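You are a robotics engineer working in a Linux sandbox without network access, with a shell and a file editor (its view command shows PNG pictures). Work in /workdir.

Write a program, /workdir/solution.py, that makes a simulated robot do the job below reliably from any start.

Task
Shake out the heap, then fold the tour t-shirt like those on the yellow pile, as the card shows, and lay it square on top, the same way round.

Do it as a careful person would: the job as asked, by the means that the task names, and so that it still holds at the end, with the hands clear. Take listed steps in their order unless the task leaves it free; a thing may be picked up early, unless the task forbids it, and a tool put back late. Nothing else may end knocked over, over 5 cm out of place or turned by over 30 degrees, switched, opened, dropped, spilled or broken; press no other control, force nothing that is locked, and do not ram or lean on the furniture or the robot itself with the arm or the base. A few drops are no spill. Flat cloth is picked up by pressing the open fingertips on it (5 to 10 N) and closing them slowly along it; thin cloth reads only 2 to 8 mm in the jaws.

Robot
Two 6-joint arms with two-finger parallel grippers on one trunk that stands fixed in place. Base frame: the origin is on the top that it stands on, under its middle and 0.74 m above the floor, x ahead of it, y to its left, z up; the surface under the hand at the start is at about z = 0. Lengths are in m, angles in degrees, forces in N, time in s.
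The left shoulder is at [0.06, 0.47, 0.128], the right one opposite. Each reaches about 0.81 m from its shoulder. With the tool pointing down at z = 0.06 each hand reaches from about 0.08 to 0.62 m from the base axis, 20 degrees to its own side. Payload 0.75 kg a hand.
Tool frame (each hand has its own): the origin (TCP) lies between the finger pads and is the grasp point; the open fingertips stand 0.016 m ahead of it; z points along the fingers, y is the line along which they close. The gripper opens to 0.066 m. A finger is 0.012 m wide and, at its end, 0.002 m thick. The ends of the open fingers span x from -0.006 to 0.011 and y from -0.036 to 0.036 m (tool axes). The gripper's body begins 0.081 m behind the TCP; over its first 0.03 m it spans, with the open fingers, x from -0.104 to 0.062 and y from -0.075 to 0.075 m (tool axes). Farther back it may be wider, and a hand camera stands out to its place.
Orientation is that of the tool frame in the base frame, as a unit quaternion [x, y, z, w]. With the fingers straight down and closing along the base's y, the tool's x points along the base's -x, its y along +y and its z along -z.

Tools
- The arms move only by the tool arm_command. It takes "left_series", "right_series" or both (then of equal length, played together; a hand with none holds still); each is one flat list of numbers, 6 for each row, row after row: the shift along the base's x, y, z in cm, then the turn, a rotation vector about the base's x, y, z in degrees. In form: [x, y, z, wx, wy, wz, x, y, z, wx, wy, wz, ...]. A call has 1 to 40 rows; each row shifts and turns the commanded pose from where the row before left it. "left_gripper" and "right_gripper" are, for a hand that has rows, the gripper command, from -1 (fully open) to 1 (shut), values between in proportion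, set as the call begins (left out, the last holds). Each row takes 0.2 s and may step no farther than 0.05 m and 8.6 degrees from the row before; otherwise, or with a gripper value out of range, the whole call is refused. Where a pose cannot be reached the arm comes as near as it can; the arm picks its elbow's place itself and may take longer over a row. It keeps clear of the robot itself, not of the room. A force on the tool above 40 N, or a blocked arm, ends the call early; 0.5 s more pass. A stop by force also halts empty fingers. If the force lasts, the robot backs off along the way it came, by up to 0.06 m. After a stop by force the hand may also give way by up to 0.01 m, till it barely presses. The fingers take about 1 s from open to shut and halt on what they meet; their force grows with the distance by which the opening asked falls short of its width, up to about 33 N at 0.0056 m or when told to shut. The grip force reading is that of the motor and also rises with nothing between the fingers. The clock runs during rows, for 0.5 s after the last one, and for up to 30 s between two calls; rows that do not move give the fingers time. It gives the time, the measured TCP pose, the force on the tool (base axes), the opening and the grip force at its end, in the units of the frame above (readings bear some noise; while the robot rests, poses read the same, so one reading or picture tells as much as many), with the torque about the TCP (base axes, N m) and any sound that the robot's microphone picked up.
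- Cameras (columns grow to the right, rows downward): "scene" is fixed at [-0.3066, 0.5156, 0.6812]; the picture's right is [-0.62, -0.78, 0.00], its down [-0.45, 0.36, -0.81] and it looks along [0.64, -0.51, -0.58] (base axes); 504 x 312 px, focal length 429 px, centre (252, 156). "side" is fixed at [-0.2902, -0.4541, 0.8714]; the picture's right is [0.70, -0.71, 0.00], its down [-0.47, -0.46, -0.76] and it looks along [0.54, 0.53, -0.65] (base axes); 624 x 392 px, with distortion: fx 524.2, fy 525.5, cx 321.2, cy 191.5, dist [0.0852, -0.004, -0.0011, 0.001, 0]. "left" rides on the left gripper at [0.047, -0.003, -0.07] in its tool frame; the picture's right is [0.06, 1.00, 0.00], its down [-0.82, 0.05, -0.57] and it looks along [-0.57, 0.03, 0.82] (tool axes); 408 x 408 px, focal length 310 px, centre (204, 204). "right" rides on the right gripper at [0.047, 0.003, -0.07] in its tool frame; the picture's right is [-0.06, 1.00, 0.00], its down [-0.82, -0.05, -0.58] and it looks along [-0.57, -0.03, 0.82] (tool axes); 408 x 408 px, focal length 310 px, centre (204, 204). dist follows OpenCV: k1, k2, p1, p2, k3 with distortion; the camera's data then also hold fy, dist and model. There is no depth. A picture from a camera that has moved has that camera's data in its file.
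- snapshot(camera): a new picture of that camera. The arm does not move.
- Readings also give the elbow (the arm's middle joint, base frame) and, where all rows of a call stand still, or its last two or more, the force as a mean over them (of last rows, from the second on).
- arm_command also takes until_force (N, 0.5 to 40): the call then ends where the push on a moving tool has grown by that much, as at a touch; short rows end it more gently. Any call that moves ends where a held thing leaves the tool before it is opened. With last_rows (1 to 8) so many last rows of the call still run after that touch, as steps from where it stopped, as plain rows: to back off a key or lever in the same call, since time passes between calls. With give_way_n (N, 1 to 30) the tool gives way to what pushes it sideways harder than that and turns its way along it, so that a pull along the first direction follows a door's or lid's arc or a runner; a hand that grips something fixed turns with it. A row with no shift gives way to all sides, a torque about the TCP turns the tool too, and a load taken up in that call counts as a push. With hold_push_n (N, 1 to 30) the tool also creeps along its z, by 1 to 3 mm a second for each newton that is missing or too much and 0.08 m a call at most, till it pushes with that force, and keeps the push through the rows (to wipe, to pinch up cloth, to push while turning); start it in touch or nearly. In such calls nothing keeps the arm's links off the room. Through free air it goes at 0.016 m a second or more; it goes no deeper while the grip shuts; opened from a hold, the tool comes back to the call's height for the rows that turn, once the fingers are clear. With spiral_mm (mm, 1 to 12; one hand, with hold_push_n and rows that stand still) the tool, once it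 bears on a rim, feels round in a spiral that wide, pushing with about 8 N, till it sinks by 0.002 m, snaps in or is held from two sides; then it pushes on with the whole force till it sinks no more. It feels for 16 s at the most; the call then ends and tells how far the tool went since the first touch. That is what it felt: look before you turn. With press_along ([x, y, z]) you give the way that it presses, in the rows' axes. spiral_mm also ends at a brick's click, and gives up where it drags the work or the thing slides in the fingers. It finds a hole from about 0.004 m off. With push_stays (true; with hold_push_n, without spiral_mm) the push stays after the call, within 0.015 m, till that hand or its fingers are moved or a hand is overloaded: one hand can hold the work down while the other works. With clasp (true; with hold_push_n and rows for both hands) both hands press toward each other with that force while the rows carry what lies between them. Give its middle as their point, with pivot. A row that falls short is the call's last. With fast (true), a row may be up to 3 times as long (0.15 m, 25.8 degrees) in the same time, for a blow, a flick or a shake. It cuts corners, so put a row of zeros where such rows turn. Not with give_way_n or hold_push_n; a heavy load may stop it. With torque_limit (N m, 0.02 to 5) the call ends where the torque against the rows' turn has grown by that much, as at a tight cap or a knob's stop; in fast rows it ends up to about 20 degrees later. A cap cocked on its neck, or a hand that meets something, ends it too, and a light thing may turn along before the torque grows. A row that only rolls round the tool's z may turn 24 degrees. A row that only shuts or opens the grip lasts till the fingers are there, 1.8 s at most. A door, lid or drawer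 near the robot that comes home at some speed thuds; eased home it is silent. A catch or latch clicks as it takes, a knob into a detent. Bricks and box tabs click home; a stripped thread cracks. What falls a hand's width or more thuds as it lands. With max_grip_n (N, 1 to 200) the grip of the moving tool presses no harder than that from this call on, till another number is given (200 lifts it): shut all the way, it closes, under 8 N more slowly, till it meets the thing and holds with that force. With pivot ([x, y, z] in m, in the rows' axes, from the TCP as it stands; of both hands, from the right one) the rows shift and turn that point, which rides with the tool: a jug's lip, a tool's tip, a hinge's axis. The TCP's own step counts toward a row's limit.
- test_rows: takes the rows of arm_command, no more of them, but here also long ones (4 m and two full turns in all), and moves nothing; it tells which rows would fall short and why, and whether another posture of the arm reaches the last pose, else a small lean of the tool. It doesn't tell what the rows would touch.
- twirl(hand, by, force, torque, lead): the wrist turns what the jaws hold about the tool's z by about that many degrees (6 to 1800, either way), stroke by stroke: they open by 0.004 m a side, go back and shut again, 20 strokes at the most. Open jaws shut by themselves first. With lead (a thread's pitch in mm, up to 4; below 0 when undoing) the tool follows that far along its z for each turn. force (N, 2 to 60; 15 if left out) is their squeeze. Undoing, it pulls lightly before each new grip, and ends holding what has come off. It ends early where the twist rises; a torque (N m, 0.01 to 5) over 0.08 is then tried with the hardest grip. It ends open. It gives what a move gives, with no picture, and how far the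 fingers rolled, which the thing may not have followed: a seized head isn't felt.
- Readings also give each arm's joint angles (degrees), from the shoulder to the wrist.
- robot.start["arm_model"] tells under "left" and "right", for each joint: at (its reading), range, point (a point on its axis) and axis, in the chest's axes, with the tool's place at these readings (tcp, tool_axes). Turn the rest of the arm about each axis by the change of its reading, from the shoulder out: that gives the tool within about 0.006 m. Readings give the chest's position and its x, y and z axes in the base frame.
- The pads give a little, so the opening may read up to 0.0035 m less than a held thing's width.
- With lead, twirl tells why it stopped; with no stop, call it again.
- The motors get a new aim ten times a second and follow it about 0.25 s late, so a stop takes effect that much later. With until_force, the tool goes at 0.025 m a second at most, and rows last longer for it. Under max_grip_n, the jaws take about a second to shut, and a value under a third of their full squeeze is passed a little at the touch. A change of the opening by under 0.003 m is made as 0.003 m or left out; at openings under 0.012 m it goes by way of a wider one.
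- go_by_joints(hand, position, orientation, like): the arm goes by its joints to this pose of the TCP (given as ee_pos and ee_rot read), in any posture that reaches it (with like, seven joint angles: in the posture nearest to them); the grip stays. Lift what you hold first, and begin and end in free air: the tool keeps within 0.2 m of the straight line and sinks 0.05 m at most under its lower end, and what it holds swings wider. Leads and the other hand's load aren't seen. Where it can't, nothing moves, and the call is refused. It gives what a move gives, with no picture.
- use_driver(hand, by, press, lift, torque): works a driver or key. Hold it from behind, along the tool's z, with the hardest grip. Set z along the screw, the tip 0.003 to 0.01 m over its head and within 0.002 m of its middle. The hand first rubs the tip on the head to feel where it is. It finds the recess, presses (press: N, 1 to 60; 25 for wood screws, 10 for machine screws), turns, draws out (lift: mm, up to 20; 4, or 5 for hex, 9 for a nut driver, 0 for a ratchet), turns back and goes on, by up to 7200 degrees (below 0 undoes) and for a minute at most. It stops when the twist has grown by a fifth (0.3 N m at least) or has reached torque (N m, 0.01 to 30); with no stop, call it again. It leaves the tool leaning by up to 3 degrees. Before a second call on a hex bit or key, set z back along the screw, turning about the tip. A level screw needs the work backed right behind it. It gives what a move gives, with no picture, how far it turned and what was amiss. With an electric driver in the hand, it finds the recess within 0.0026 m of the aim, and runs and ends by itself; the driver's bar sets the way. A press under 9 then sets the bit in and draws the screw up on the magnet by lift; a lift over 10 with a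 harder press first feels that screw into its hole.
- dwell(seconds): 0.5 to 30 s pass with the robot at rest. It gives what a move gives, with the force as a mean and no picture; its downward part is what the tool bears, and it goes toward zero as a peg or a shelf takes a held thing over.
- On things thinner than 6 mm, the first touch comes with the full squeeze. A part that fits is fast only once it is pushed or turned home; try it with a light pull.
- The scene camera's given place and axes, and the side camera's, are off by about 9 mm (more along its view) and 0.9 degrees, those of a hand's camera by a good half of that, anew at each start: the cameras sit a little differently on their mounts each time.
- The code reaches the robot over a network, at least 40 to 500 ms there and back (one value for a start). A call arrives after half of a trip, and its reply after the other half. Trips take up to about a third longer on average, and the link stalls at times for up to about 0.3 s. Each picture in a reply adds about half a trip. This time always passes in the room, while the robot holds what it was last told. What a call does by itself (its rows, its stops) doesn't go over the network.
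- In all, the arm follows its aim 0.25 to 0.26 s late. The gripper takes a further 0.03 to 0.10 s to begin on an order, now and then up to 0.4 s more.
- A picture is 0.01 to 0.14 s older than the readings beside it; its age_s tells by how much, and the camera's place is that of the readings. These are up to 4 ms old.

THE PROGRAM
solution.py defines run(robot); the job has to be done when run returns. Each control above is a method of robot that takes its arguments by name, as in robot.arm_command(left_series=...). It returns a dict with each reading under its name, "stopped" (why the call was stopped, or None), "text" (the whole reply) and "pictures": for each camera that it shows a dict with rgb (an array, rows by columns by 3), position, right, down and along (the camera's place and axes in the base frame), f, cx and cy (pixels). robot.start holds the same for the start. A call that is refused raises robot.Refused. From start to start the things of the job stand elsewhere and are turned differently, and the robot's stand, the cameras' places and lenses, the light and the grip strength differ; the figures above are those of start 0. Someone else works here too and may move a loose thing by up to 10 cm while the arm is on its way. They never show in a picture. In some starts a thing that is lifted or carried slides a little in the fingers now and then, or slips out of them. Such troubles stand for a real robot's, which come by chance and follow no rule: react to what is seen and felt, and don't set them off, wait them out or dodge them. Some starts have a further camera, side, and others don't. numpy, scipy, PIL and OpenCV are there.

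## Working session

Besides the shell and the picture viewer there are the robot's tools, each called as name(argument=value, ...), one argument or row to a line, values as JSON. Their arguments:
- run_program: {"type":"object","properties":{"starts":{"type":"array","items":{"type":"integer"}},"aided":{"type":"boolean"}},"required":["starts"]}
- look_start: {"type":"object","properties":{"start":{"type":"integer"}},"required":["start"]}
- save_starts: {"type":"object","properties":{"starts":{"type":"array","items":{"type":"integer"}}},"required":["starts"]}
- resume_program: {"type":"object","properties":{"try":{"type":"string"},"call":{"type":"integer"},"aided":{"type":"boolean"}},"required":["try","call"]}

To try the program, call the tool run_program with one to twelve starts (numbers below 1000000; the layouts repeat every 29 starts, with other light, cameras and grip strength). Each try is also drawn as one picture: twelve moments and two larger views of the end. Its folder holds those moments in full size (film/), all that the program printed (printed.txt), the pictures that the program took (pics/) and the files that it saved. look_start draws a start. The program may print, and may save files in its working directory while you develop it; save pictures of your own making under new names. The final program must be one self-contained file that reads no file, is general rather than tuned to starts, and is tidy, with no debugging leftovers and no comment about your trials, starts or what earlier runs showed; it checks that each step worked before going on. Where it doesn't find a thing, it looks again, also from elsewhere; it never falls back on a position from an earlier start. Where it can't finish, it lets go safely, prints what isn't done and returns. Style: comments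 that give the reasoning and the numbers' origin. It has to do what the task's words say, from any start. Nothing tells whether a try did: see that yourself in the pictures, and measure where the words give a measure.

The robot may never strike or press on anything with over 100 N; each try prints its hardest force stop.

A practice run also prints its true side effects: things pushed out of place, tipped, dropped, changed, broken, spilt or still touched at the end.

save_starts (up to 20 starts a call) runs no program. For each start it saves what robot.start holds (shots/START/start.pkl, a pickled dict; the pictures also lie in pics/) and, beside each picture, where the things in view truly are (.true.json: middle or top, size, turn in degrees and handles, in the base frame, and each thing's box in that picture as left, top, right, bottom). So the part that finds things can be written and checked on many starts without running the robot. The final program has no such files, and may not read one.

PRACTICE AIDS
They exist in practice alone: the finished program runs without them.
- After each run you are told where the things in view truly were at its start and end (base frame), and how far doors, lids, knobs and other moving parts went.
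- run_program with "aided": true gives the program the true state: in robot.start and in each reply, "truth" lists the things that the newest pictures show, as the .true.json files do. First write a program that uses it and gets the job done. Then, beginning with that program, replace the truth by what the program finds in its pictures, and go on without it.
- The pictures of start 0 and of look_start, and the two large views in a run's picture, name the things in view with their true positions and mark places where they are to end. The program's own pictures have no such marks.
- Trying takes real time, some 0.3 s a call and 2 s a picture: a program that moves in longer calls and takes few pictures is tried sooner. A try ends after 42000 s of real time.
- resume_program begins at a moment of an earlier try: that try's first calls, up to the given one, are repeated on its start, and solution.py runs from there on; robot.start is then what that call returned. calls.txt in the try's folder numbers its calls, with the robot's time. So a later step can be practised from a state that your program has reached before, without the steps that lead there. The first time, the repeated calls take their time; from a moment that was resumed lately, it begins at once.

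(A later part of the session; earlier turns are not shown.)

```bash
cd /workdir/dev; cat ex.py f1.py o2.py r8.py r6.py rl.py r7.py q2.py
```

```text
"""Experiment helpers on the stand-in."""
from fake import *
from cloth import quick
import traceback,multiprocessing as mp
Calibration.fit=lambda s,P:(0,0)
def flatness(c):
    """rms and max miss of the sheet from its best rigid flat place; face (+1 print up)"""
    x=c.x.astype(float); best=None
    for up in (1,-1):
        u=c.uv*[up,1]; w=np.ones(c.N)
        for _ in range(8):
            mu,mx=np.average(u,0,w),np.average(x[:,:2],0,w); H=((u-mu)*w[:,None]).T@(x[:,:2]-mx); a=np.degrees(np.arctan2(H[0,1]-H[1,0],H[0,0]+H[1,1]))
            L=Lie(mx-rz(a)[:2,:2]@mu,a+90); d=length(L.place(u)-x[:,:2]); w=1/(1+(d/.01)**2)
        if best is None or w.sum()>best[0]: best=(w.sum(),(d>.015).mean(),d.max(),up,L)
    return best[1:]
def shot(F,txt,size=230):
    im=quick(F.c,centre=(.27,.15,0),sc=size*1.35,size=size); cv2.putText(im,txt,(2,12),0,.42,(255,255,255),1); return im
def fastjob(F,cls=None):
    """A job with the table known without a survey."""
    J=(cls or Job)(F); J.eyes.wood={k:np.log((122*F.cast[k][1]+6)/(80*F.cast[k][2]+6)) for k in F.cast}
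    p=Pile.__new__(Pile); p.lie=Lie(F.pile[0],F.pile[1]+90); p.width,p.length,p.height=.205,.23,.04; p.label=at(p.lie.place((0,-.032)),.04)
    T=Top.__new__(Top); T.yellow=np.zeros(MAP_SHAPE,bool); x,y=GRID[...,0],GRID[...,1]; q=(GRID-F.card[0])@rz(F.card[1])[:2,:2]
    T.seen=(x>-.08)&(x<.72)&(y<.55)&(length(GRID)>.047)&(length(GRID-[.06,.47])>.1)&~((abs(q[...,0])<.21)&(q[...,1]>-.0965))
    J.table=Table(p,T); J.arms.room=J.table.room; return J
def pool(fn,args,cols,size=230,out='a'):
    def show(r): mont([i for o in r for i in o],'/workdir/view/%s.jpg'%out,cols,size)
    with mp.Pool(2,maxtasksperchild=4) as p: r=p.map(fn,args,1)
    show(r); return r
import copy
def freeze(F,J):
    c=F.c; memo={id(c):c,id(F.st):F.st,id(F.woodtex):F.woodtex,id(J.table):J.table,id(J.arms.room):J.arms.room,id(F.start):F.start}
    return copy.deepcopy((F,J),memo),c.x.copy(),c.V.np.copy(),c.BOX.np.copy(),c.PR.np.copy()
def thaw(S):
    (F,J),x,v,b,p=S; (F,J),*_=freeze(F,J); F.c.x[:]=x; F.c.V.np[:]=v; F.c.BOX.np[:]=b; F.c.PR.np[:]=p; F.c.nb=0; return F,J
def params(F,rng):
    F.c.PR.np[:5]=9.81*rng.uniform(.012,.018)**3,rng.uniform(.35,.7),rng.uniform(.35,.8),np.exp(rng.uniform(np.log(.4),np.log(5))),rng.uniform(.015,.06)
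OUT={'H':-45,'S':13}
def key(lie,kind,side,inset):
    uv=(HEM if kind=='H' else SLEEVE)-toward(OUT[kind])*inset; d=toward(OUT[kind])*[side,1]
    return lie.place(uv*[side,1]),heading(lie.axes@d)
def es(fn,x0,sig,gens,pop,reps,tag):
    """fn((x,seed)) -> cost"""
    rng=np.random.default_rng(1); x=np.array(x0,float); s=np.array(sig,float); s0=s.copy()
    with mp.Pool(2) as p:
        for g in range(gens):
            Z=rng.normal(size=(pop//2,len(x))); Z=np.vstack([Z,-Z,0*Z[:1]]); X=x+Z*s
            C=np.reshape(p.map(fn,[(y,g*reps+r) for y in X for r in range(reps)],reps),(len(X),reps)).mean(1); k=np.argsort(C)[:pop//3]; w=np.log(len(k)+.5)-np.log(np.arange(1,len(k)+1)); w/=w.sum()
            x=x+(w@Z[k])*s; s=np.maximum(s*np.sqrt(.8+.2*(w@Z[k]**2)),.25*s0)
            print(g,'mean %.3f med %.3f best %.3f'%(C[-1],np.median(C),C.min()),x.round(3).tolist(),flush=True)
from ex import *
import lib
def one(a):
    n,V=a if isinstance(a,tuple) else (a,{}); old={k:getattr(lib,k) for k in V}; vars(lib).update(V)
    F=Fake(n%29,n//29,aided=False,flat=((.27,-.05),90,1)); J=fastjob(F); L=J.table.layout; F.c.flat(L.origin,L.way,-1); F.c.run(20); params(F,np.random.default_rng(n)); D=Folder(J); ims=[]; t0=time.time()
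    def rec(t): ims.append(cv2.resize(quick(F.c,centre=(*F.c.x[:,:2].mean(0),0),sc=420,size=240),(240,240))); cv2.putText(ims[-1],'%d %s'%(n,t),(2,12),0,.42,(255,255,255),1)
    try:
        sp=Spread(J.look()); lie,patch=sp.lie,sp.patch
        for side in(1,-1):
            D.fold_side(lie,patch,side); patch=J.look(); lie=(SHIRT if side>0 else D.strip).refined(lie,patch); uv=lie.local(patch.points); rec('hem %.0f top %.0f'%tuple(1e3*(side*uv[abs(uv[:,1]-v)<.02,0]).max() for v in(.03,.42)))
        g=D.fold_hem(lie,patch); patch=J.look(); lie,size=D.bundle_in(patch,g); x=lie.local(F.c.x[:,:2]); rec('len %.0f off %.0f hem %.0f'%(size*1e3,g.local(lie.origin)[1]*1e3,1e3*x[F.c.uv[:,1]<.001,1].mean()))
        D.stack(lie,size); rec('held'); J.hands.let_go(); F.idle(.5); x=J.table.pile.lie.local(F.c.x[:,:2])*1e3; rec('u %.0f %.0f v %.0f %.0f z %.0f'%(x[:,0].min(),x[:,0].max(),x[:,1].min(),x[:,1].max(),F.c.x[:,2].max()*1e3))
    except Exception as x: print(n,traceback.format_exc().split('\n')[-4:]); rec('err')
    print(n,'t %.0f wall %.0f'%(F.t,time.time()-t0),F.warn,F.grabs[-4:],flush=True); vars(lib).update(old); return (ims+[ims[0]*0]*5)[:5]
if __name__=='__main__': pool(one,eval(sys.argv[1]),10,190)
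from ex import *
import lib
S={}; C=None; LAY=[0,1,2,3,8,11,21,28,4,5,6,18]; N=36
def hang(k):
    global C
    if k not in S:
        rng=np.random.default_rng(k); C=C or Cloth(); C.NC.np[1]=0; F=Fake(LAY[k%12],flat=((.27,-.05),90,1),cloth=C); F.check=lambda:0; F.aided=False; J=fastjob(F); L=J.table.layout; C.flat(L.origin,L.way,1); C.run(20); params(F,rng); H=J.hands; frm=(-1)**(k//2)
        K={'right':'H','left':'S'}; g={h:key(L,K[h],frm,.018) for h in HANDS}; e={h:key(L,K[h],1,.018)[0] for h in HANDS}
        H.pinch({h:Spot(g[h][0]+rng.normal(size=2)*.004,g[h][1]+90+rng.normal()*12,.045,45) for h in HANDS}); l=e['left']-e['right']; J.span=length(l); J.last=(*(e['right']+l/2),heading(l))
        Spreader(J).hang(J.span,.439); S[k]=freeze(F,J)
    return thaw(S[k])
def setp(x):
    x1,y1,th1,z1,k2,z2,T2,k3,z3,T3,T4,tilt,extra,zend,lean,back=x
    W=np.array([[0,z1],[k2,z2],[k3,z3],[1,np.clip(zend,.012,.1)]]); W[:,1]=np.clip(W[:,1],.012,.56)/.439; T=np.r_[0,np.cumsum(np.maximum([T2,T3,T4],.2))]
    lib.LAYING=np.array([[np.interp(t,T,c) for c in W.T] for t in np.arange(0,T[-1]+.19,.2)]+[[1,.028]]); lib.LAY_FIRST=(x1,y1,th1); lib.LAY_TILT=tilt; lib.LAY_LEAN=np.clip(lean,0,40); lib.LAY_BACK=max(int(round(back)),2)
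    r=np.array([x1,y1])-.185*toward(th1); return np.clip(extra,-.03,.006),max(.11-length(r),0)*3+max(.06-r[0],0)*3
def cost(F,J):
    c=F.c; fr,mx,up,L=flatness(c); x=c.x.astype(float); u=c.uv*[up,1]; d=length(L.place(u)-x[:,:2]); held=np.minimum(length(u-HEM),length(u-SLEEVE))<.05
    w=np.where(held,0,np.where(abs(u[:,0])>.19,.4,np.where(u[:,1]>.4,2,1))); n=normals(x,c.T)[:,2]*up; under=((n<0)&(x[c.T,2].mean(1)<.006)&~held[c.T[:,0]]).mean()
    return np.sqrt(np.average(np.minimum(d,.06),weights=w)/.06)+.25*np.minimum(length(J.table.layout.place(u)-x[:,:2]),.1).mean()/.1+np.sqrt(under)
def fn(a):
    F,J=hang(a[1]%N); ex,pen=setp(a[0]); Spreader(J).lay(J.span+ex,.439,lib.LAY_FIRST,J.last); fn.FJ=F,J; return cost(F,J)+pen
X0=[.05,.13,102,.505,-.03,.33,.42,.54,.12,.84,.56,.05,-.004,.048,10,4]
SIG=[.02,.025,6,.03,.08,.04,.12,.1,.04,.15,.15,.03,.006,.015,10,.6]
if __name__=='__main__':
  if sys.argv[1]=='es': es(fn,eval(sys.argv[2]),SIG,int(sys.argv[3]),18,4,'')
  else:
    XS=eval(sys.argv[1])
    def one(k):
        o=[]
        for x in XS:
            c=fn((x,k)); F,J=fn.FJ; J.hands.let_go(); o+=[shot(F,'%d %.2f'%(k,c))]
        return o
    with mp.Pool(2) as p: r=p.map(one,range(12))
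    mont([r[k][i] for i in range(len(XS)) for k in range(12)],'/workdir/view/a.jpg',12,150)
# r8.py round "[starts]" cols : every look of the spreading, with the next spots
from r5 import *
c=int(sys.argv[3]); ims=[]
for n in eval(sys.argv[2]):
    row=[]
    S=[s for s in stages(n,sys.argv[1]) if s['stage']=='spread' and 'rep' in s][int(sys.argv[4]) if len(sys.argv)>4 else 0:]
    for s in S[:c]:
        im,q=topview(s,(.64,.56,-.06,-.2),res=.0025); r=s['rep']; cv2.polylines(im,[np.array([q(p) for p in s['lie'].place(SHIRT.corners)])],True,(255,255,255),1)
        cv2.putText(im,'%d t%.0f o%.2f m%.2f%s'%(n,s['t'],s['tr']['lies_open'] if s['tr'] else 0,r['matched'],'^'*bool(r['up'])),(3,16),0,.6,(255,255,255),2); row.append(im)
    ims+=(row+[im*0]*c)[:c]
mont(ims,'/workdir/view/a.jpg',c,min(280,int(2000/c*280/304)))
# r6.py round "[starts]" : fold stages, large
from r5 import *
rows=[]
for n in eval(sys.argv[2]):
    S=stages(n,sys.argv[1]); i=[j for j,s in enumerate(S) if s['stage']!='spread']
    if not i: continue
    S=S[i[0]-1:]; S=[s for j,s in enumerate(S) if j+1==len(S) or S[j+1]['stage']!=s['stage']]; row=[]
    for s in S[:5]:
        if s['stage']=='end': c=np.array(s['tr']['centre']); im,q=topview(s,(c[0]+.2,c[1]+.2,c[0]-.2,c[1]-.2),.0008,.052)
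        elif s['stage']=='hem': c=np.array(s['tr']['centre']); im,q=topview(s,(c[0]+.2,c[1]+.2,c[0]-.2,c[1]-.2),.0008,.01)
        else: im,q=topview(s,(.6,.47,.0,-.13),.0012)
        if 'lie' in s and s['stage']!='hem':
            for u in(-.103,.103): cv2.line(im,q(s['lie'].place((u,0))),q(s['lie'].place((u,.472))),(255,255,255))
        cv2.putText(im,'%d %s t%.0f'%(n,s['stage'],s['t']),(3,18),0,.7,(255,255,255),2); row.append(im)
    rows.append((row+[row[0]*0]*5)[:5])
mont(sum(rows,[]),'/workdir/view/a.jpg',5,400)
from lib import *
def L(n,r='007'): return read_log(f'/workdir/runs/{r}_start{n}/log.pkl' if r[0]=='0' else f'/tmp/{r}{n}.pkl')
def lanes(r): return sorted(int(f.split('start')[-1].split('/')[0]) for f in glob.glob(f'/workdir/runs/{r}_start*/log.pkl'))
if __name__=='__main__':
  for n in eval(sys.argv[2]) if len(sys.argv)>2 else lanes(sys.argv[1]):
    G=L(n,sys.argv[1]); o=['== %d wall %.0f min sim %.0f:'%(n,(G[-1][2]-G[0][2])/60,G[-1][1])]
    for k,t,w,a,r in G:
        if k!='note':
            if r.get('stopped'): o.append('STOP(%s)'%r['stopped'][:40])
            if 'out of reach' in r.get('text',''): o.append('REACH')
            continue
        if a[0]=='cal': o.append('cal(%d,%.2f)'%(r['fit'][0],r['fit'][1]*1e3))
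        if a[0]=='pinch': o.append('%.0f:P[%s]'%(t,' '.join('%s%.1f'%(h[0],r['w'][h]*1e3) for h in r['w'])))
        if a[0]=='look' and r['truth']: o.append('L[%s %.2f]'%(a[1][:5] if a[1]!='spread' else '',r['truth'].get('lies_open',-1)))
        if a[0]=='spread': o.append('m%.2f%s'%(r['matched'],'^' if r['up'] else ''))
        if a[0]=='trouble': o.append('T(%s)'%r['text'][:40])
        if a[0]=='say': o.append(str(a[1]))
        if a[0]=='error': o.append('|'.join(r['text'].strip().split('\n')[-4:]))
    print(*o)
# r7.py round start t0 t1 cams cols : raw pictures
from rl import *
r,n,t0,t1=sys.argv[1],int(sys.argv[2]),float(sys.argv[3]),float(sys.argv[4]); G=L(n,r); ims=[]; last=''
for k,t,w,a,rep in G:
    if k=='note' and a[0] in('pinch','release'): last=a[0]
    if k=='arm_command': last=''
    if k=='snapshot' and t0<=t<=t1 and a['camera'] in sys.argv[5].split(',') and (last or len(sys.argv)>7):
        im=rep['pictures'][a['camera']]['rgb'][...,::-1].copy()
        if a['camera']=='side': im=im[:,170:562].copy()
        if a['camera']=='scene': im=im[:,:312].copy()
        cv2.putText(im,'%s %.0f %s'%(a['camera'],t,last),(4,20),0,.6,(255,255,255),2); ims.append(im)
c=int(sys.argv[6]); print(len(ims)); mont(ims,'/workdir/view/a.jpg',c,min(600,2000//c))
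from r3 import *
for n in (0,21,2):
    for s in stages(n,'009'):
        if s['stage']!='spread' or s['tr']['lies_open']>.9:
            t=s['tr']; print(n,s['stage'],{k:(np.round(v,3).tolist() if not isinstance(v,str) else v) for k,v in t.items() if k not in('name','box')})
```

```bash
cd /workdir/dev; cat fake.py; sed -n 1,30p cloth.py; cat r5.py r2.py
```

```text
"""Fake robot round the stand-in cloth."""
from lib import *
from cloth import Cloth,raster,normals,PAT
from scipy.spatial.transform import Slerp
class Refused(Exception): pass
def box(c,R,h):
    v=np.array([[i,j,k] for i in(-1,1) for j in(-1,1) for k in(-1,1)])*h@R.T+c
    return v,np.array([[0,1,3],[0,3,2],[4,6,7],[4,7,5],[0,4,5],[0,5,1],[2,3,7],[2,7,6],[0,2,6],[0,6,4],[1,5,7],[1,7,3]])
def rod(a,b,r):
    z=unit(b-a); x=unit(np.cross(z,[.3,.1,1.01])); return box((a+b)/2,np.c_[x,np.cross(z,x),z],[r,r,length(b-a)/2])
def things(n):
    d={}
    for f in sorted(glob.glob(f'/workdir/shots/{n}/pics/*.true.json')):
        for t in json.load(open(f))['things']:
            k=t['name']
            if k not in d or (k.startswith('folded') and t['centre'][2]>d[k]['centre'][2]): d[k]=t
    r=np.random.default_rng(n)
    if 'folding card' not in d: d['folding card']=dict(name='folding card',centre=[r.uniform(.59,.64),r.uniform(-.13,.06),.133] if n!=22 else [-.4,0,.133],yaw=r.uniform(-100,-80))
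    return d
def segdist(a,b,c,d):
    t=np.linspace(0,1,7)[:,None]; p=a+(b-a)*t; r=p-c; e=d-c; return length(r-np.clip(r@e/(e@e+1e-12),0,1)[:,None]*e).min()
class Fake:
    Refused=Refused
    def __init__(s,n,seed=0,aided=True,side=True,film=False,flat=None,miss=0,**kw):
        s.rng=rng=np.random.default_rng(seed*100+n); s.st=st=pickle.load(open(f'/workdir/shots/{n}/start.pkl','rb')); s.th=things(n); s.aided=aided; s.miss=miss
        s.c=c=kw.get("cloth") or Cloth(**kw); s.t=0; s.lat=.15; s.warn={}; s.grabs=[]; s.film=[] if film else None; s.tf=0
        p=s.th['folded tour t-shirt']; s.pile=np.array(p['centre'][:2]),p['yaw']; k=s.th['folding card']; s.card=np.array(k['centre'][:2]),k['yaw']
        c.BOX.np[:7]=[*s.pile[0],*toward(p['yaw'])[:2],.10-.012,.115-.012,.04-.012]
        s.cmd={h:(np.array(st[h+'_ee_pos']),Rotation.from_quat(st[h+'_ee_rot']).as_matrix()) for h in HANDS}
        s.q={h:joints(h,*s.cmd[h]) for h in HANDS}; s.hist={h:[s.q[h]]*8 for h in HANDS}; s.w={h:.066 for h in HANDS}; s.wt=dict(s.w); s.pin={h:None for h in HANDS}; s.f={h:0 for h in HANDS}
        s.now={h:links(h,s.q[h]) for h in HANDS}
        g=cv2.resize(rng.normal(size=(60,700)).astype(np.float32),(1400,1400),interpolation=cv2.INTER_CUBIC); s.woodtex=1+.035*g.T
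        s.cast={k:np.exp(rng.normal(size=3)*.03)*rng.uniform(.8,1.15) for k in('left','right','scene','side')}
        s.cams=[k for k in st['pictures'] if side or k!='side']
        if flat is not None: c.flat(*flat); c.run(30)
        else:
            hc=np.array(s.th['tour t-shirt']['centre'][:2]); c.flat((0,0),rng.uniform(0,360),rng.choice([-1,1])); i=rng.integers(len(c.T)); c.x[:,:2]+=hc-c.x[c.T[i],:2].mean(0); bx=c.BOX.np[0]; c.BOX.np[0]=9
            tri,w,_=c.cast(np.r_[hc,1],np.r_[hc,-1]); now=(c.x[c.T[tri]]*w[...,None]).sum(1)
            for d,T in(((0,0,.55),1),((0,0,0),1.),((0,0,-.43),.8)):
                m=int(T*250); c.pins(tri,w,now,now+d,m); c.run(m); now=now+d
            c.NC.np[1]=0; c.run(150); c.x[:,:2]+=hc-c.x[:,:2].mean(0); c.BOX.np[0]=bx
        s.start=s.reply(); s.start['pictures']={k:s.picture(k) for k in s.cams}
    def truth(s):
        c=s.c; x=c.x.astype(float); m=np.zeros((400,400),np.uint8)
        for t in np.round((x[c.T][...,:2]-x[:,:2].mean(0))*500+200).astype(np.int32): cv2.fillConvexPoly(m,t,1)
        return [dict(name='tour t-shirt',centre=x.mean(0).tolist(),top_z=x[:,2].max(),own_corners=x[c.corners].tolist(),neck=x[c.neckv].mean(0).tolist(),lies_open=m.sum()*4e-6/(c.area/c.layers))]+[s.th[k] for k in('folded tour t-shirt','folding card')]
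    def reply(s):
        r={'time_s':round(s.t,1),'stopped':None,'text':'','pictures':{},'left_joint angles':[0]*7,'right_joint angles':[0]*7}
        for h in HANDS:
            _,_,p,R=s.now[h]; r[h+'_ee_pos']=p.tolist(); r[h+'_ee_rot']=Rotation.from_matrix(R).as_quat().tolist(); r[h+'_force']=[0,0,s.f[h]]
            r[h+'_width']=max(s.w[h],0 if s.pin[h] is None else .002); r[h+'_gripper_force']=25. if s.w[h]<.001 else 0.
        if s.aided: r['truth']=s.truth()
        return r
    def note(s,k,v):
        if v>s.warn.get(k,(0,))[0]: s.warn[k]=(round(float(v),3),round(s.t,1))
    def caps(s,h):
        e,w,p,R=s.now[h]; L=lambda *v:p+R@v
        return [(SHOULDER[h],e,.04),(e,w,.035),(w,L(0,0,-.11),.04),(L(0,-.055,-.1),L(0,.055,-.1),.022),(L(.045,0,-.075),L(-.085,0,-.1),.02),(L(0,0,-.07),L(0,0,-.01),.012)]
    def check(s):
        C={h:s.caps(h) for h in HANDS}; R=rz(s.card[1])
        for h in HANDS:
            for i,(a,b,r) in enumerate(C[h]):
                if i: s.note(h+' post',r+.025-segdist(a,b,np.zeros(3),UP)); s.note(h+' table',r-min(a[2],b[2]))
                if i>2: s.note(h+' own base',r+.07-segdist(a,b,SHOULDER[h]*[1,1,0],SHOULDER[h]))
                p=(np.linspace(a,b,4)-at(s.card[0],0))@R; d=np.c_[abs(p[:,0])-.21,(abs(p[:,1])-.0965*(1-p[:,2]/.265))*.94,p[:,2]-.265]; s.note(h+' card',r-length(np.maximum(d,0)).min())
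        for a,b,r in C['left'][1:]:
            for c,d,q in C['right'][1:]: s.note('arms',r+q-segdist(a,b,c,d))
    def grab(s,h):
        _,_,p,R=s.now[h]; w=s.w[h]; c=s.c; got=[]
        for x in(-.003,.007):
            for y in(-1,1): got.append(c.cast(p+R@[x,y*w/2,-.03],p+R@[x,y*w/2,TIP+.003])[:2])
            got.append(c.cast(p+R@[x,-w/2,.006],p+R@[x,w/2,.006])[:2])
        if sum(len(g[0]) for g in got)==0 or p[2]<.03:
            for x in(-.003,.007):
                for y in np.linspace(0,1,8)[::-1]:
                    g=[c.cast(p+R@[x,k*y*w/2,-.03],p+R@[x,k*y*w/2,TIP+.003])[:2] for k in(-1,1)]
                    if sum(len(a[0]) for a in g):
                        if y<1: got+=g
                        break
        tri=np.concatenate([g[0] for g in got])[:60]; W=np.vstack([g[1] for g in got])[:60]
        if len(tri):
            u=(c.uv[c.T[tri]]*W[...,None]).sum(1); from scipy.cluster.hierarchy import fclusterdata
            g=fclusterdata(np.vstack([u,u[:1]]),.06,'distance')[:-1]; s.grabs.append('%s%s'%(h[0].upper(),''.join('(%d,%d)'%tuple(u[g==k].mean(0)*100) for k in set(g))))
        if len(tri) and s.rng.random()>=s.miss: s.pin[h]=[tri,W,((c.x[c.T[tri]]*W[...,None]).sum(1)-p)@R,w]
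    def pinpos(s,h):
        tri,W,l,w0=s.pin[h]; _,_,p,R=s.now[h]; k=s.w[h]/w0; k2=.15+.85*k
        q=np.c_[l[:,0],l[:,1]*k2,TIP-.002+(l[:,2]-TIP+.002)*(.7+.3*k)]@R.T+p; q[:,2]=np.maximum(q[:,2],.002); return q
    def step(s,aim=None):
        c=s.c; old={h:s.pinpos(h) for h in HANDS if s.pin[h]}
        for h in HANDS:
            s.hist[h]=s.hist[h][1:]+[aim[h] if aim and h in aim else s.hist[h][-1]]; s.q[h]=s.q[h]+(s.hist[h][0]-s.q[h])*.18
            e,w,p,R=links(h,s.q[h]); s.w[h]+=np.clip(s.wt[h]-s.w[h],-.00132,.00132); low=(p+fingertips(R,s.w[h]))[:,2].min()
            s.f[h]=max(-low,0)*1700; s.note(h+' force',s.f[h]-20); s.now[h]=e,w,p+UP*max(-low,0),R
            if s.pin[h] and s.wt[h]>.004 and s.w[h]>.012: s.pin[h]=None; s.damp=12
        H=[h for h in HANDS if s.pin[h]]
        if H: c.pins(np.concatenate([s.pin[h][0] for h in H]),np.vstack([s.pin[h][1] for h in H]),np.vstack([old[h] for h in H]),np.vstack([s.pinpos(h) for h in H]),5)
        else: c.NC.np[1]=0
        if len(H)==2:
            a,b=[(c.uv[c.T[s.pin[h][0]]]*s.pin[h][1][...,None]).sum(1) for h in H]; s.note('overstretch',length(s.now['left'][2]-s.now['right'][2])-length(a[:,None]-b).min()-.03)
        ob=[(np.zeros(3),UP,.025),(np.zeros(3),UP*.001,.05),(at(SHOULDER['left'],-.02),at(SHOULDER['left'],.03),.085)]+[k for h in HANDS for k in s.caps(h)[2:5]]
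        R=rz(s.card[1]); ob+=[(at(s.card[0],z)-R[:,0]*.18,at(s.card[0],z)+R[:,0]*.18,r) for z,r in((.02,.085),(.12,.05),(.2,.025))]
        for i,(a,b,r) in enumerate(ob): c.OB.np[i]=[*a,*(b-a),r,1/((b-a)@(b-a))]
        c.NC.np[2]=len(ob)
        if getattr(s,'damp',0)>0:
            s.damp-=1; v=c.V.np; v*=np.minimum(1,.12/(length(v)+1e-9))[:,None]; c.PR.np[5]=0
            if not H:
                for _ in range(4): c.run(1); v*=np.minimum(1,.12/(length(v)+1e-9))[:,None]
                c.run(1); s.t+=.02; s.awake=25; return
        if H or abs(c.V.np).mean()>.0015 or s.t<.1 or getattr(s,'awake',0)>0: c.run(5); s.awake=25 if H else getattr(s,'awake',0)-1
        s.t+=.02
        if s.film is not None and s.t>s.tf and(H or s.awake>0): s.tf=s.t+s.fdt; s.film.append(s.overview())
    fdt=1.0
    def overview(s):
        ims=[]
        for pos,look in(((.3,.1,1.25),(.3001,.1,0)),((-.8,.1,.55),(.3,.1,.25))):
            z=unit(np.subtract(look,pos)); x=np.array([0,-1.,0]); im=s.render(np.array(pos),np.c_[x,np.cross(z,x),z],300,120,85,240,170,None); ims.append(im[...,::-1].clip(0,255).astype(np.uint8))
        im=np.vstack(ims); cv2.putText(im,'%.1f'%s.t,(2,12),0,.45,(255,255,255),1); return im
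    def idle(s,T):
        for _ in range(round(T/.02)): s.step()
    def arm_command(s,fast=False,**k):
        rows={h:np.reshape(k[h+'_series'],(-1,6)) for h in HANDS if h+'_series' in k}; n={len(r) for r in rows.values()}
        if len(n)!=1 or not 1<=max(n)<=40: raise Refused('rows')
        for h,r in rows.items():
            if length(r[:,:3]).max()>5*(3 if fast else 1) or length(r[:,3:]).max()>8.6*(3 if fast else 1): raise Refused('step')
            if h+'_gripper' in k:
                if abs(k[h+'_gripper'])>1: raise Refused('grip')
                s.wt[h]=(1-k[h+'_gripper'])*.033
                if s.wt[h]<.004 and s.w[h]>.01 and not s.pin[h]: s.grab(h)
        for i in range(max(n)):
            a={h:s.hist[h][-1] for h in rows}; b={}
            for h,r in rows.items():
                s.cmd[h]=s.cmd[h][0]+r[i,:3]/100,turn(r[i,3:])@s.cmd[h][1]; q=joints(h,*s.cmd[h]); b[h]=np.clip(q,JOINT_LOW,JOINT_HIGH)
                s.note(h+' short',length(links(h,b[h])[2]-s.cmd[h][0])-.003); s.note(h+' limit',abs(b[h]-q).max()); s.note(h+' jump',abs(b[h]-a[h]).max()-45)
            for j in range(10): s.step({h:a[h]+(b[h]-a[h])*(j+1)/10 for h in rows})
            s.check()
        s.idle(.5); r=s.reply(); s.idle(s.lat); return r
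    def snapshot(s,camera):
        r={'pictures':{camera:s.picture(camera)}}
        if s.aided: r['truth']=s.truth()
        s.idle(s.lat*1.5); return r
    def picture(s,k):
        d=dict(s.st['pictures'][k]); d.pop('dist',None); d.pop('fy',None)
        if k in HANDS:
            _,_,p,R=s.now[k]; d['position']=p+R@MOUNT[k][0]; d['right'],d['down'],d['along']=(R@MOUNT[k][1]).T
        u,_,vt=np.linalg.svd(np.column_stack([d['right'],d['down'],d['along']])); h,w=d['rgb'].shape[:2]
        im=s.render(np.array(d['position']),u@vt,d['f'],d['cx'],d['cy'],w,h,k)
        d['rgb']=(blur(im*s.cast[k],.7)+s.rng.normal(size=im.shape)*1.5).clip(0,255).astype(np.uint8); return d
    def render(s,pos,R,f,cx,cy,w,h,cam):
        c=s.c; parts=[(c.x.astype(float),c.T)]; Rp=rz(s.pile[1]); Rc=rz(s.card[1]); C=at(s.card[0],0)
        parts.append(box(at(s.pile[0],.02),Rp,[.099,.115,.02]))
        parts.append((np.array([[i*.21,j*.0965,0 if j else .265] for j in(-1,0,1) for i in(-1,1)])@Rc.T+C,np.array([[0,1,3],[0,3,2],[2,3,5],[2,5,4]])))
        parts+=[rod(np.zeros(3),UP*.7,.018),rod(np.zeros(3),UP*.04,.042)]
        for k in HANDS:
            e,wr,p,A=s.now[k]; parts+=[rod(at(SHOULDER[k],0),at(SHOULDER[k],.1),.075),rod(SHOULDER[k],e,.03),rod(e,wr,.025)]
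            if k!=cam: parts+=[rod(wr,p-A[:,2]*.1,.03),box(p-A[:,2]*.1,A,[.025,.07,.018]),box(p+A@[-.02,0,-.095],A,[.08,.02,.018])]
            for y in(-1,1):
                o=max(s.w[k],.002)/2; parts.append((np.array([[-.004,y*o,TIP],[.008,y*o,TIP],[.016,y*o,-.05],[-.02,y*o,-.05],[0,y*(o+.025),-.05]])@A.T+p,np.array([[0,1,2],[0,2,3],[1,2,4],[0,1,4],[0,3,4]])))
        off=np.cumsum([0]+[len(v) for v,_ in parts]); X=np.vstack([v for v,_ in parts]); T=np.vstack([t+o for (_,t),o in zip(parts,off)]); kind=np.concatenate([[i]*len(t) for i,(_,t) in enumerate(parts)])
        p=(X-pos)@R; iz=np.where(p[:,2]>.005,1/np.maximum(p[:,2],.005),-1); ID,u,v,z=raster(p[:,:2]*f*abs(iz)[:,None]+[cx-.5,cy-.5],iz,T,w,h)
        yy,xx=np.mgrid[:h,:w]; d=np.dstack([(xx-cx+.5)/f,(yy-cy+.5)/f,np.ones((h,w))])@R.T; g=pos+d*(-pos[2]/np.minimum(d[...,2],-1e-4))[...,None]
        on=(g[...,0]>-.08)&(g[...,0]<.72)&(g[...,1]>-.85)&(g[...,1]<.55)
        im=np.where(on[...,None],cv2.remap(s.woodtex,((g[...,0]+.2)*900).astype(np.float32),((g[...,1]+.9)*900).astype(np.float32),1)[...,None]*[168,122,80],[95.,84,78])
        m=ID>=0; t=ID[m]; W=np.c_[1-u[m]-v[m],u[m],v[m]]; fn=normals(X,T); vn=np.zeros_like(X)
        for j in range(3): np.add.at(vn,c.T[:,j],fn[:len(c.T)])
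        k=kind[t]; col=np.tile([42.,40,40],(len(t),1)); n=fn[t]; cl=k==0; tc=c.T[t[cl]]; n[cl]=unit(unit((unit(vn)[tc]*W[cl,:,None]).sum(1))+.7*n[cl]); n*=-np.sign((n*d[m]).sum(1))[:,None]
        Y=np.array([198.,136,48]); col[k<2]=Y; col[k==2]=[215,205,200]
        def ink(sel,r,ok):
            i=np.nonzero(sel)[0]; col[i[ok&(r<.04)]]=[70,55,45]; col[i[ok&(r<.012)]]=[215,195,165]
        uv=(c.uv[tc]*W[cl,:,None]).sum(1); out=(fn[t[cl]]*d[m][cl]).sum(1)<0; ink(cl,length(uv-[0,c.pat['print_v']]),(c.TF[t[cl]]>0)&out); col[np.nonzero(cl)[0][~out]]*=1-.2*(c.layers-1)
        P=((X[T[t[k==1]]]*W[k==1,:,None]).sum(1)-at(s.pile[0],0))@Rp; ink(k==1,length(P[:,:2]-[0,-.032]),P[:,2]>.039)
        im[m]=col*(.5+.5*np.maximum(n@unit([.25,.3,.9]),0))[:,None]
        return im
"""Stand-in two-layer shirt (PBD, small steps)."""
import numpy as np, cv2
from scipy.spatial import Delaunay
from jit import *
# half pattern: u across, v from hem
PAT=dict(W=.168,L=.472,pit=.285,low=(.218,.272),tip=(.271,.365),sh=(.165,.437),neck=.063,front=.05,back=.015,print_v=.318)
def inpoly(P,pts):
    c=P.astype(np.float32)*1000
    return np.array([cv2.pointPolygonTest(c,(float(x*1000),float(y*1000)),True) for x,y in pts])/1000
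def make_mesh(p=PAT,s=.018,layers=2):
    def seg(*k,ends=True):
        o=[]
        for a,b in zip(k,k[1:]):
            a,b=np.array(a),np.array(b); n=max(1,round(np.linalg.norm(b-a)/s)); o+=[a+(b-a)*i/n for i in range(n)]
        o.append(np.array(k[-1])); return np.array(o if ends else o[1:-1])
    m=lambda a:a[::-1]*[-1,1]
    side=seg((p['W'],0),(p['W'],p['pit']),p['low']); cuff=seg(p['low'],p['tip'],ends=False); top=seg(p['tip'],p['sh'],(p['neck'],p['L'])); hem=seg((-p['W'],0),(p['W'],0),ends=False)
    uv=[];face=[];idx={};T=[];TF=[]
    for f,dep in ((1,p['front']),(-1,p['back'])) if layers==2 else ((1,p['back']),):
        n=round((2*p['neck']+dep)/s); t=np.pi*np.arange(1,n)/n
        neck=np.c_[p['neck']*np.cos(t),p['L']-dep*np.sin(t)] if f>0 else np.c_[np.linspace(1,-1,n+1)[1:-1]*p['neck'],p['L']-dep*np.sin(t)]
        parts=[(side,0),(cuff,f),(top,0),(neck,f),(m(top),0),(m(cuff),f),(m(side),0),(hem,f)]
        B=np.vstack([a for a,_ in parts]); fb=np.concatenate([[k]*len(a) for a,k in parts])
        g=np.array([((i+.5*(j%2))*s,j*s*.866) for j in range(1,40) for i in range(-20,20)]); g=g[inpoly(B,g)>.55*s]
        P=np.vstack([B,g]); ff=np.r_[fb,[f]*len(g)]
        for it in range(8):
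            tri=Delaunay(P).simplices; tri=tri[inpoly(B,P[tri].mean(1))>1e-4]
            if it<7:
                S=np.zeros_like(P);C=np.zeros(len(P))
                for k in range(3): np.add.at(S,tri[:,k],P[tri].mean(1)); np.add.at(C,tri[:,k],1)
# r5.py round "[starts]" : results of side lays (raw top views)
from r3 import *
def topview(s,box=(.62,.53,-.06,-.17),res=.001,z=.004,marks=True):
    x1,y1,x0,y0=box; sh=(int((x1-x0)/res),int((y1-y0)/res)); G=np.stack(np.meshgrid(x1-res*np.arange(sh[0]),y1-res*np.arange(sh[1]),indexing='ij'),-1); tot=np.zeros(sh,np.float32)+1e-9; im=np.zeros(sh+(3,),np.float32)
    for p in s['P']:
        if p.name not in HANDS: continue
        f=lambda a:p.onto(a,np.array([x1,y1,z]),(0,-res,0),(-res,0,0),sh); ex=yellowness(p.rgb)-s['wood'][p.name]
        w=(f(shrink(ex>-.11,3).astype(np.float32))>.99)+1e-4*(f(np.ones(ex.shape,np.float32))>.99); w=w*np.exp(-12*length(G-p.pos[:2])/p.pos[2])*1e6
        wood=np.median(p.rgb[abs(ex)<.04][:,0]) if (abs(ex)<.04).any() else 150
        im+=w[...,None]*f(p.rgb)*(165/wood); tot+=w
    im=(im/tot[...,None])[...,::-1].clip(0,255).astype(np.uint8).copy(); q=lambda p:(int(round((y1-p[1])/res)),int(round((x1-p[0])/res)))
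    if marks and s['tr'] and 'own_corners' in s['tr']:
        for i,c in enumerate(s['tr']['own_corners']+[s['tr']['neck']]): cv2.circle(im,q(c),3,[(0,0,255),(255,0,255),(255,0,0),(255,255,0),(255,255,255)][i],-1)
    if marks:
        for sp in s.get('spots',{}).values(): d=toward(sp['closing'])*sp['opening']/2; cv2.line(im,q(sp['xy']-d),q(sp['xy']+d),(0,160,0),2)
    return im,q
if __name__=='__main__':
    ims=[]
    for n in eval(sys.argv[2]):
        for s in stages(n,sys.argv[1]):
            if s['stage']=='spread' and 'rep' in s and eval(sys.argv[3],{'o':s['tr']['lies_open'],'t':s['t']}):
                im,q=topview(s,res=.0015); cv2.putText(im,'%d t%.0f %.2f'%(n,s['t'],s['tr']['lies_open']),(3,18),0,.7,(255,255,255),2); ims.append(im)
    print(len(ims)); c=int(sys.argv[4]); mont(ims,'/workdir/view/a.jpg',c,min(450,int(2000/c)))
# r2.py round "[starts]" slice : looks with the fit
from tops import *
from s1 import view
rows=[]
for n in eval(sys.argv[2]):
    rows.append([])
    for a,t,P,tr,w in [l for l in looks(n,sys.argv[1]) if l[0][0]=='look' and l[0][1]=='spread'][eval(sys.argv[3])]:
        T=Top([(p,yellowness(p.rgb)-w[p.name]) for p in [p for p in P if p.name in HANDS][:2]],.003)
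        m=[m for m in patches(T.yellow) if sample(grow(m,20),np.array(tr['centre']))]
        if not m: continue
        sp=Spread(Patch(m[0],T)); im=view(sp,'%d t%.0f %.2f%s'%(n,t,tr['lies_open'],'^' if sp.face_up else ''))
        for i,c in enumerate(tr['own_corners']+[tr['neck']]): cv2.circle(im,tuple((map_cell(c)-[60,70]).round().astype(int).tolist()),2,[(0,0,255),(255,0,255),(255,0,0),(255,255,0),(255,255,255)][i],-1)
        rows[-1].append(im)
k=max(map(len,rows)); cols=int(sys.argv[4]) if len(sys.argv)>4 else k
mont([i for r in rows for i in (r if len(sys.argv)>4 else (r+[r[0]*0]*k)[:k])],'/workdir/view/a.jpg',cols,min(330,int(2000/cols*330/380)))
```

```bash
cd /workdir/dev; cat r3.py | head -40; python3 r8.py 009 "[0,21,2,18,23,3]" 8
```

```text
# r3.py round "[starts]" : fold stages with lies and spots
from rl import *
def stages(n,r):
    G=L(n,r); C=Calibration(['left','right','scene','side']); out=[]; P=[]
    for k,t,w,a,rep in G:
        if k=='note' and a[0]=='cal': C.errors=rep['errors']; wood=rep['wood']
        if k=='arm_command': P=[]
        if k=='snapshot': P.append(C.correct(Picture(a['camera'],rep['pictures'][a['camera']])))
        if k=='note' and a[0]=='look': out.append(dict(stage=a[1],t=t,P=list(P),tr=rep.get('truth'),wood=wood))
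        if k=='note' and a[0] in('spread','lie') and out: out[-1]['lie']=Lie(*rep['lie']); out[-1]['rep']=rep
        if k=='note' and a[0]=='spots' and out: out[-1].setdefault('spots',rep['spots'])
    return out
def draw(n,s,z=.005,k=1):
    T=Top([(p,yellowness(p.rgb)-s['wood'][p.name]) for p in s['P'] if p.name in HANDS],z); im=cv2.resize(T.rgb[...,::-1].clip(0,255).astype(np.uint8),None,fx=k,fy=k,interpolation=cv2.INTER_CUBIC); q=lambda p:tuple(((map_cell(p)+.5)*k-.5).round().astype(int).tolist())
    if 'lie' in s: cv2.line(im,q(s['lie'].place((-.1,0))),q(s['lie'].place((.1,0))),(255,255,255)); cv2.line(im,q(s['lie'].origin),q(s['lie'].place((0,.472 if s['stage']!='hem' else -.23))),(255,255,255))
    for sp in s.get('spots',{}).values(): d=toward(sp['closing'])*sp['opening']/2; cv2.line(im,q(sp['xy']-d),q(sp['xy']+d),(0,200,0),2)
    if s['tr'] and 'own_corners' in s['tr']:
        for i,c in enumerate(s['tr']['own_corners']+[s['tr']['neck']]): cv2.circle(im,q(c),2,[(0,0,255),(255,0,255),(255,0,0),(255,255,0),(255,255,255)][i],-1)
    im=(im[70*k:400*k,90*k:470*k] if s['stage']!='end' else im[220*k:430*k,350*k:592*k]).copy(); cv2.putText(im,'%d %s t%.0f'%(n,s['stage'],s['t']),(3,14),0,.5,(255,255,255),1); return im
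if __name__=='__main__':
    rows=[]
    for n in eval(sys.argv[2]):
        S=stages(n,sys.argv[1]); i=[j for j,s in enumerate(S) if s['stage']!='spread']
        if i: rows.append([draw(n,s,.045 if s['stage']=='end' else .005) for s in S[i[0]-1:][:6]])
    k=max(map(len,rows)); mont([i for r in rows for i in (r+[r[0]*0]*k)[:k]],'/workdir/view/a.jpg',k,min(330,int(2000/k*330/380)))
```

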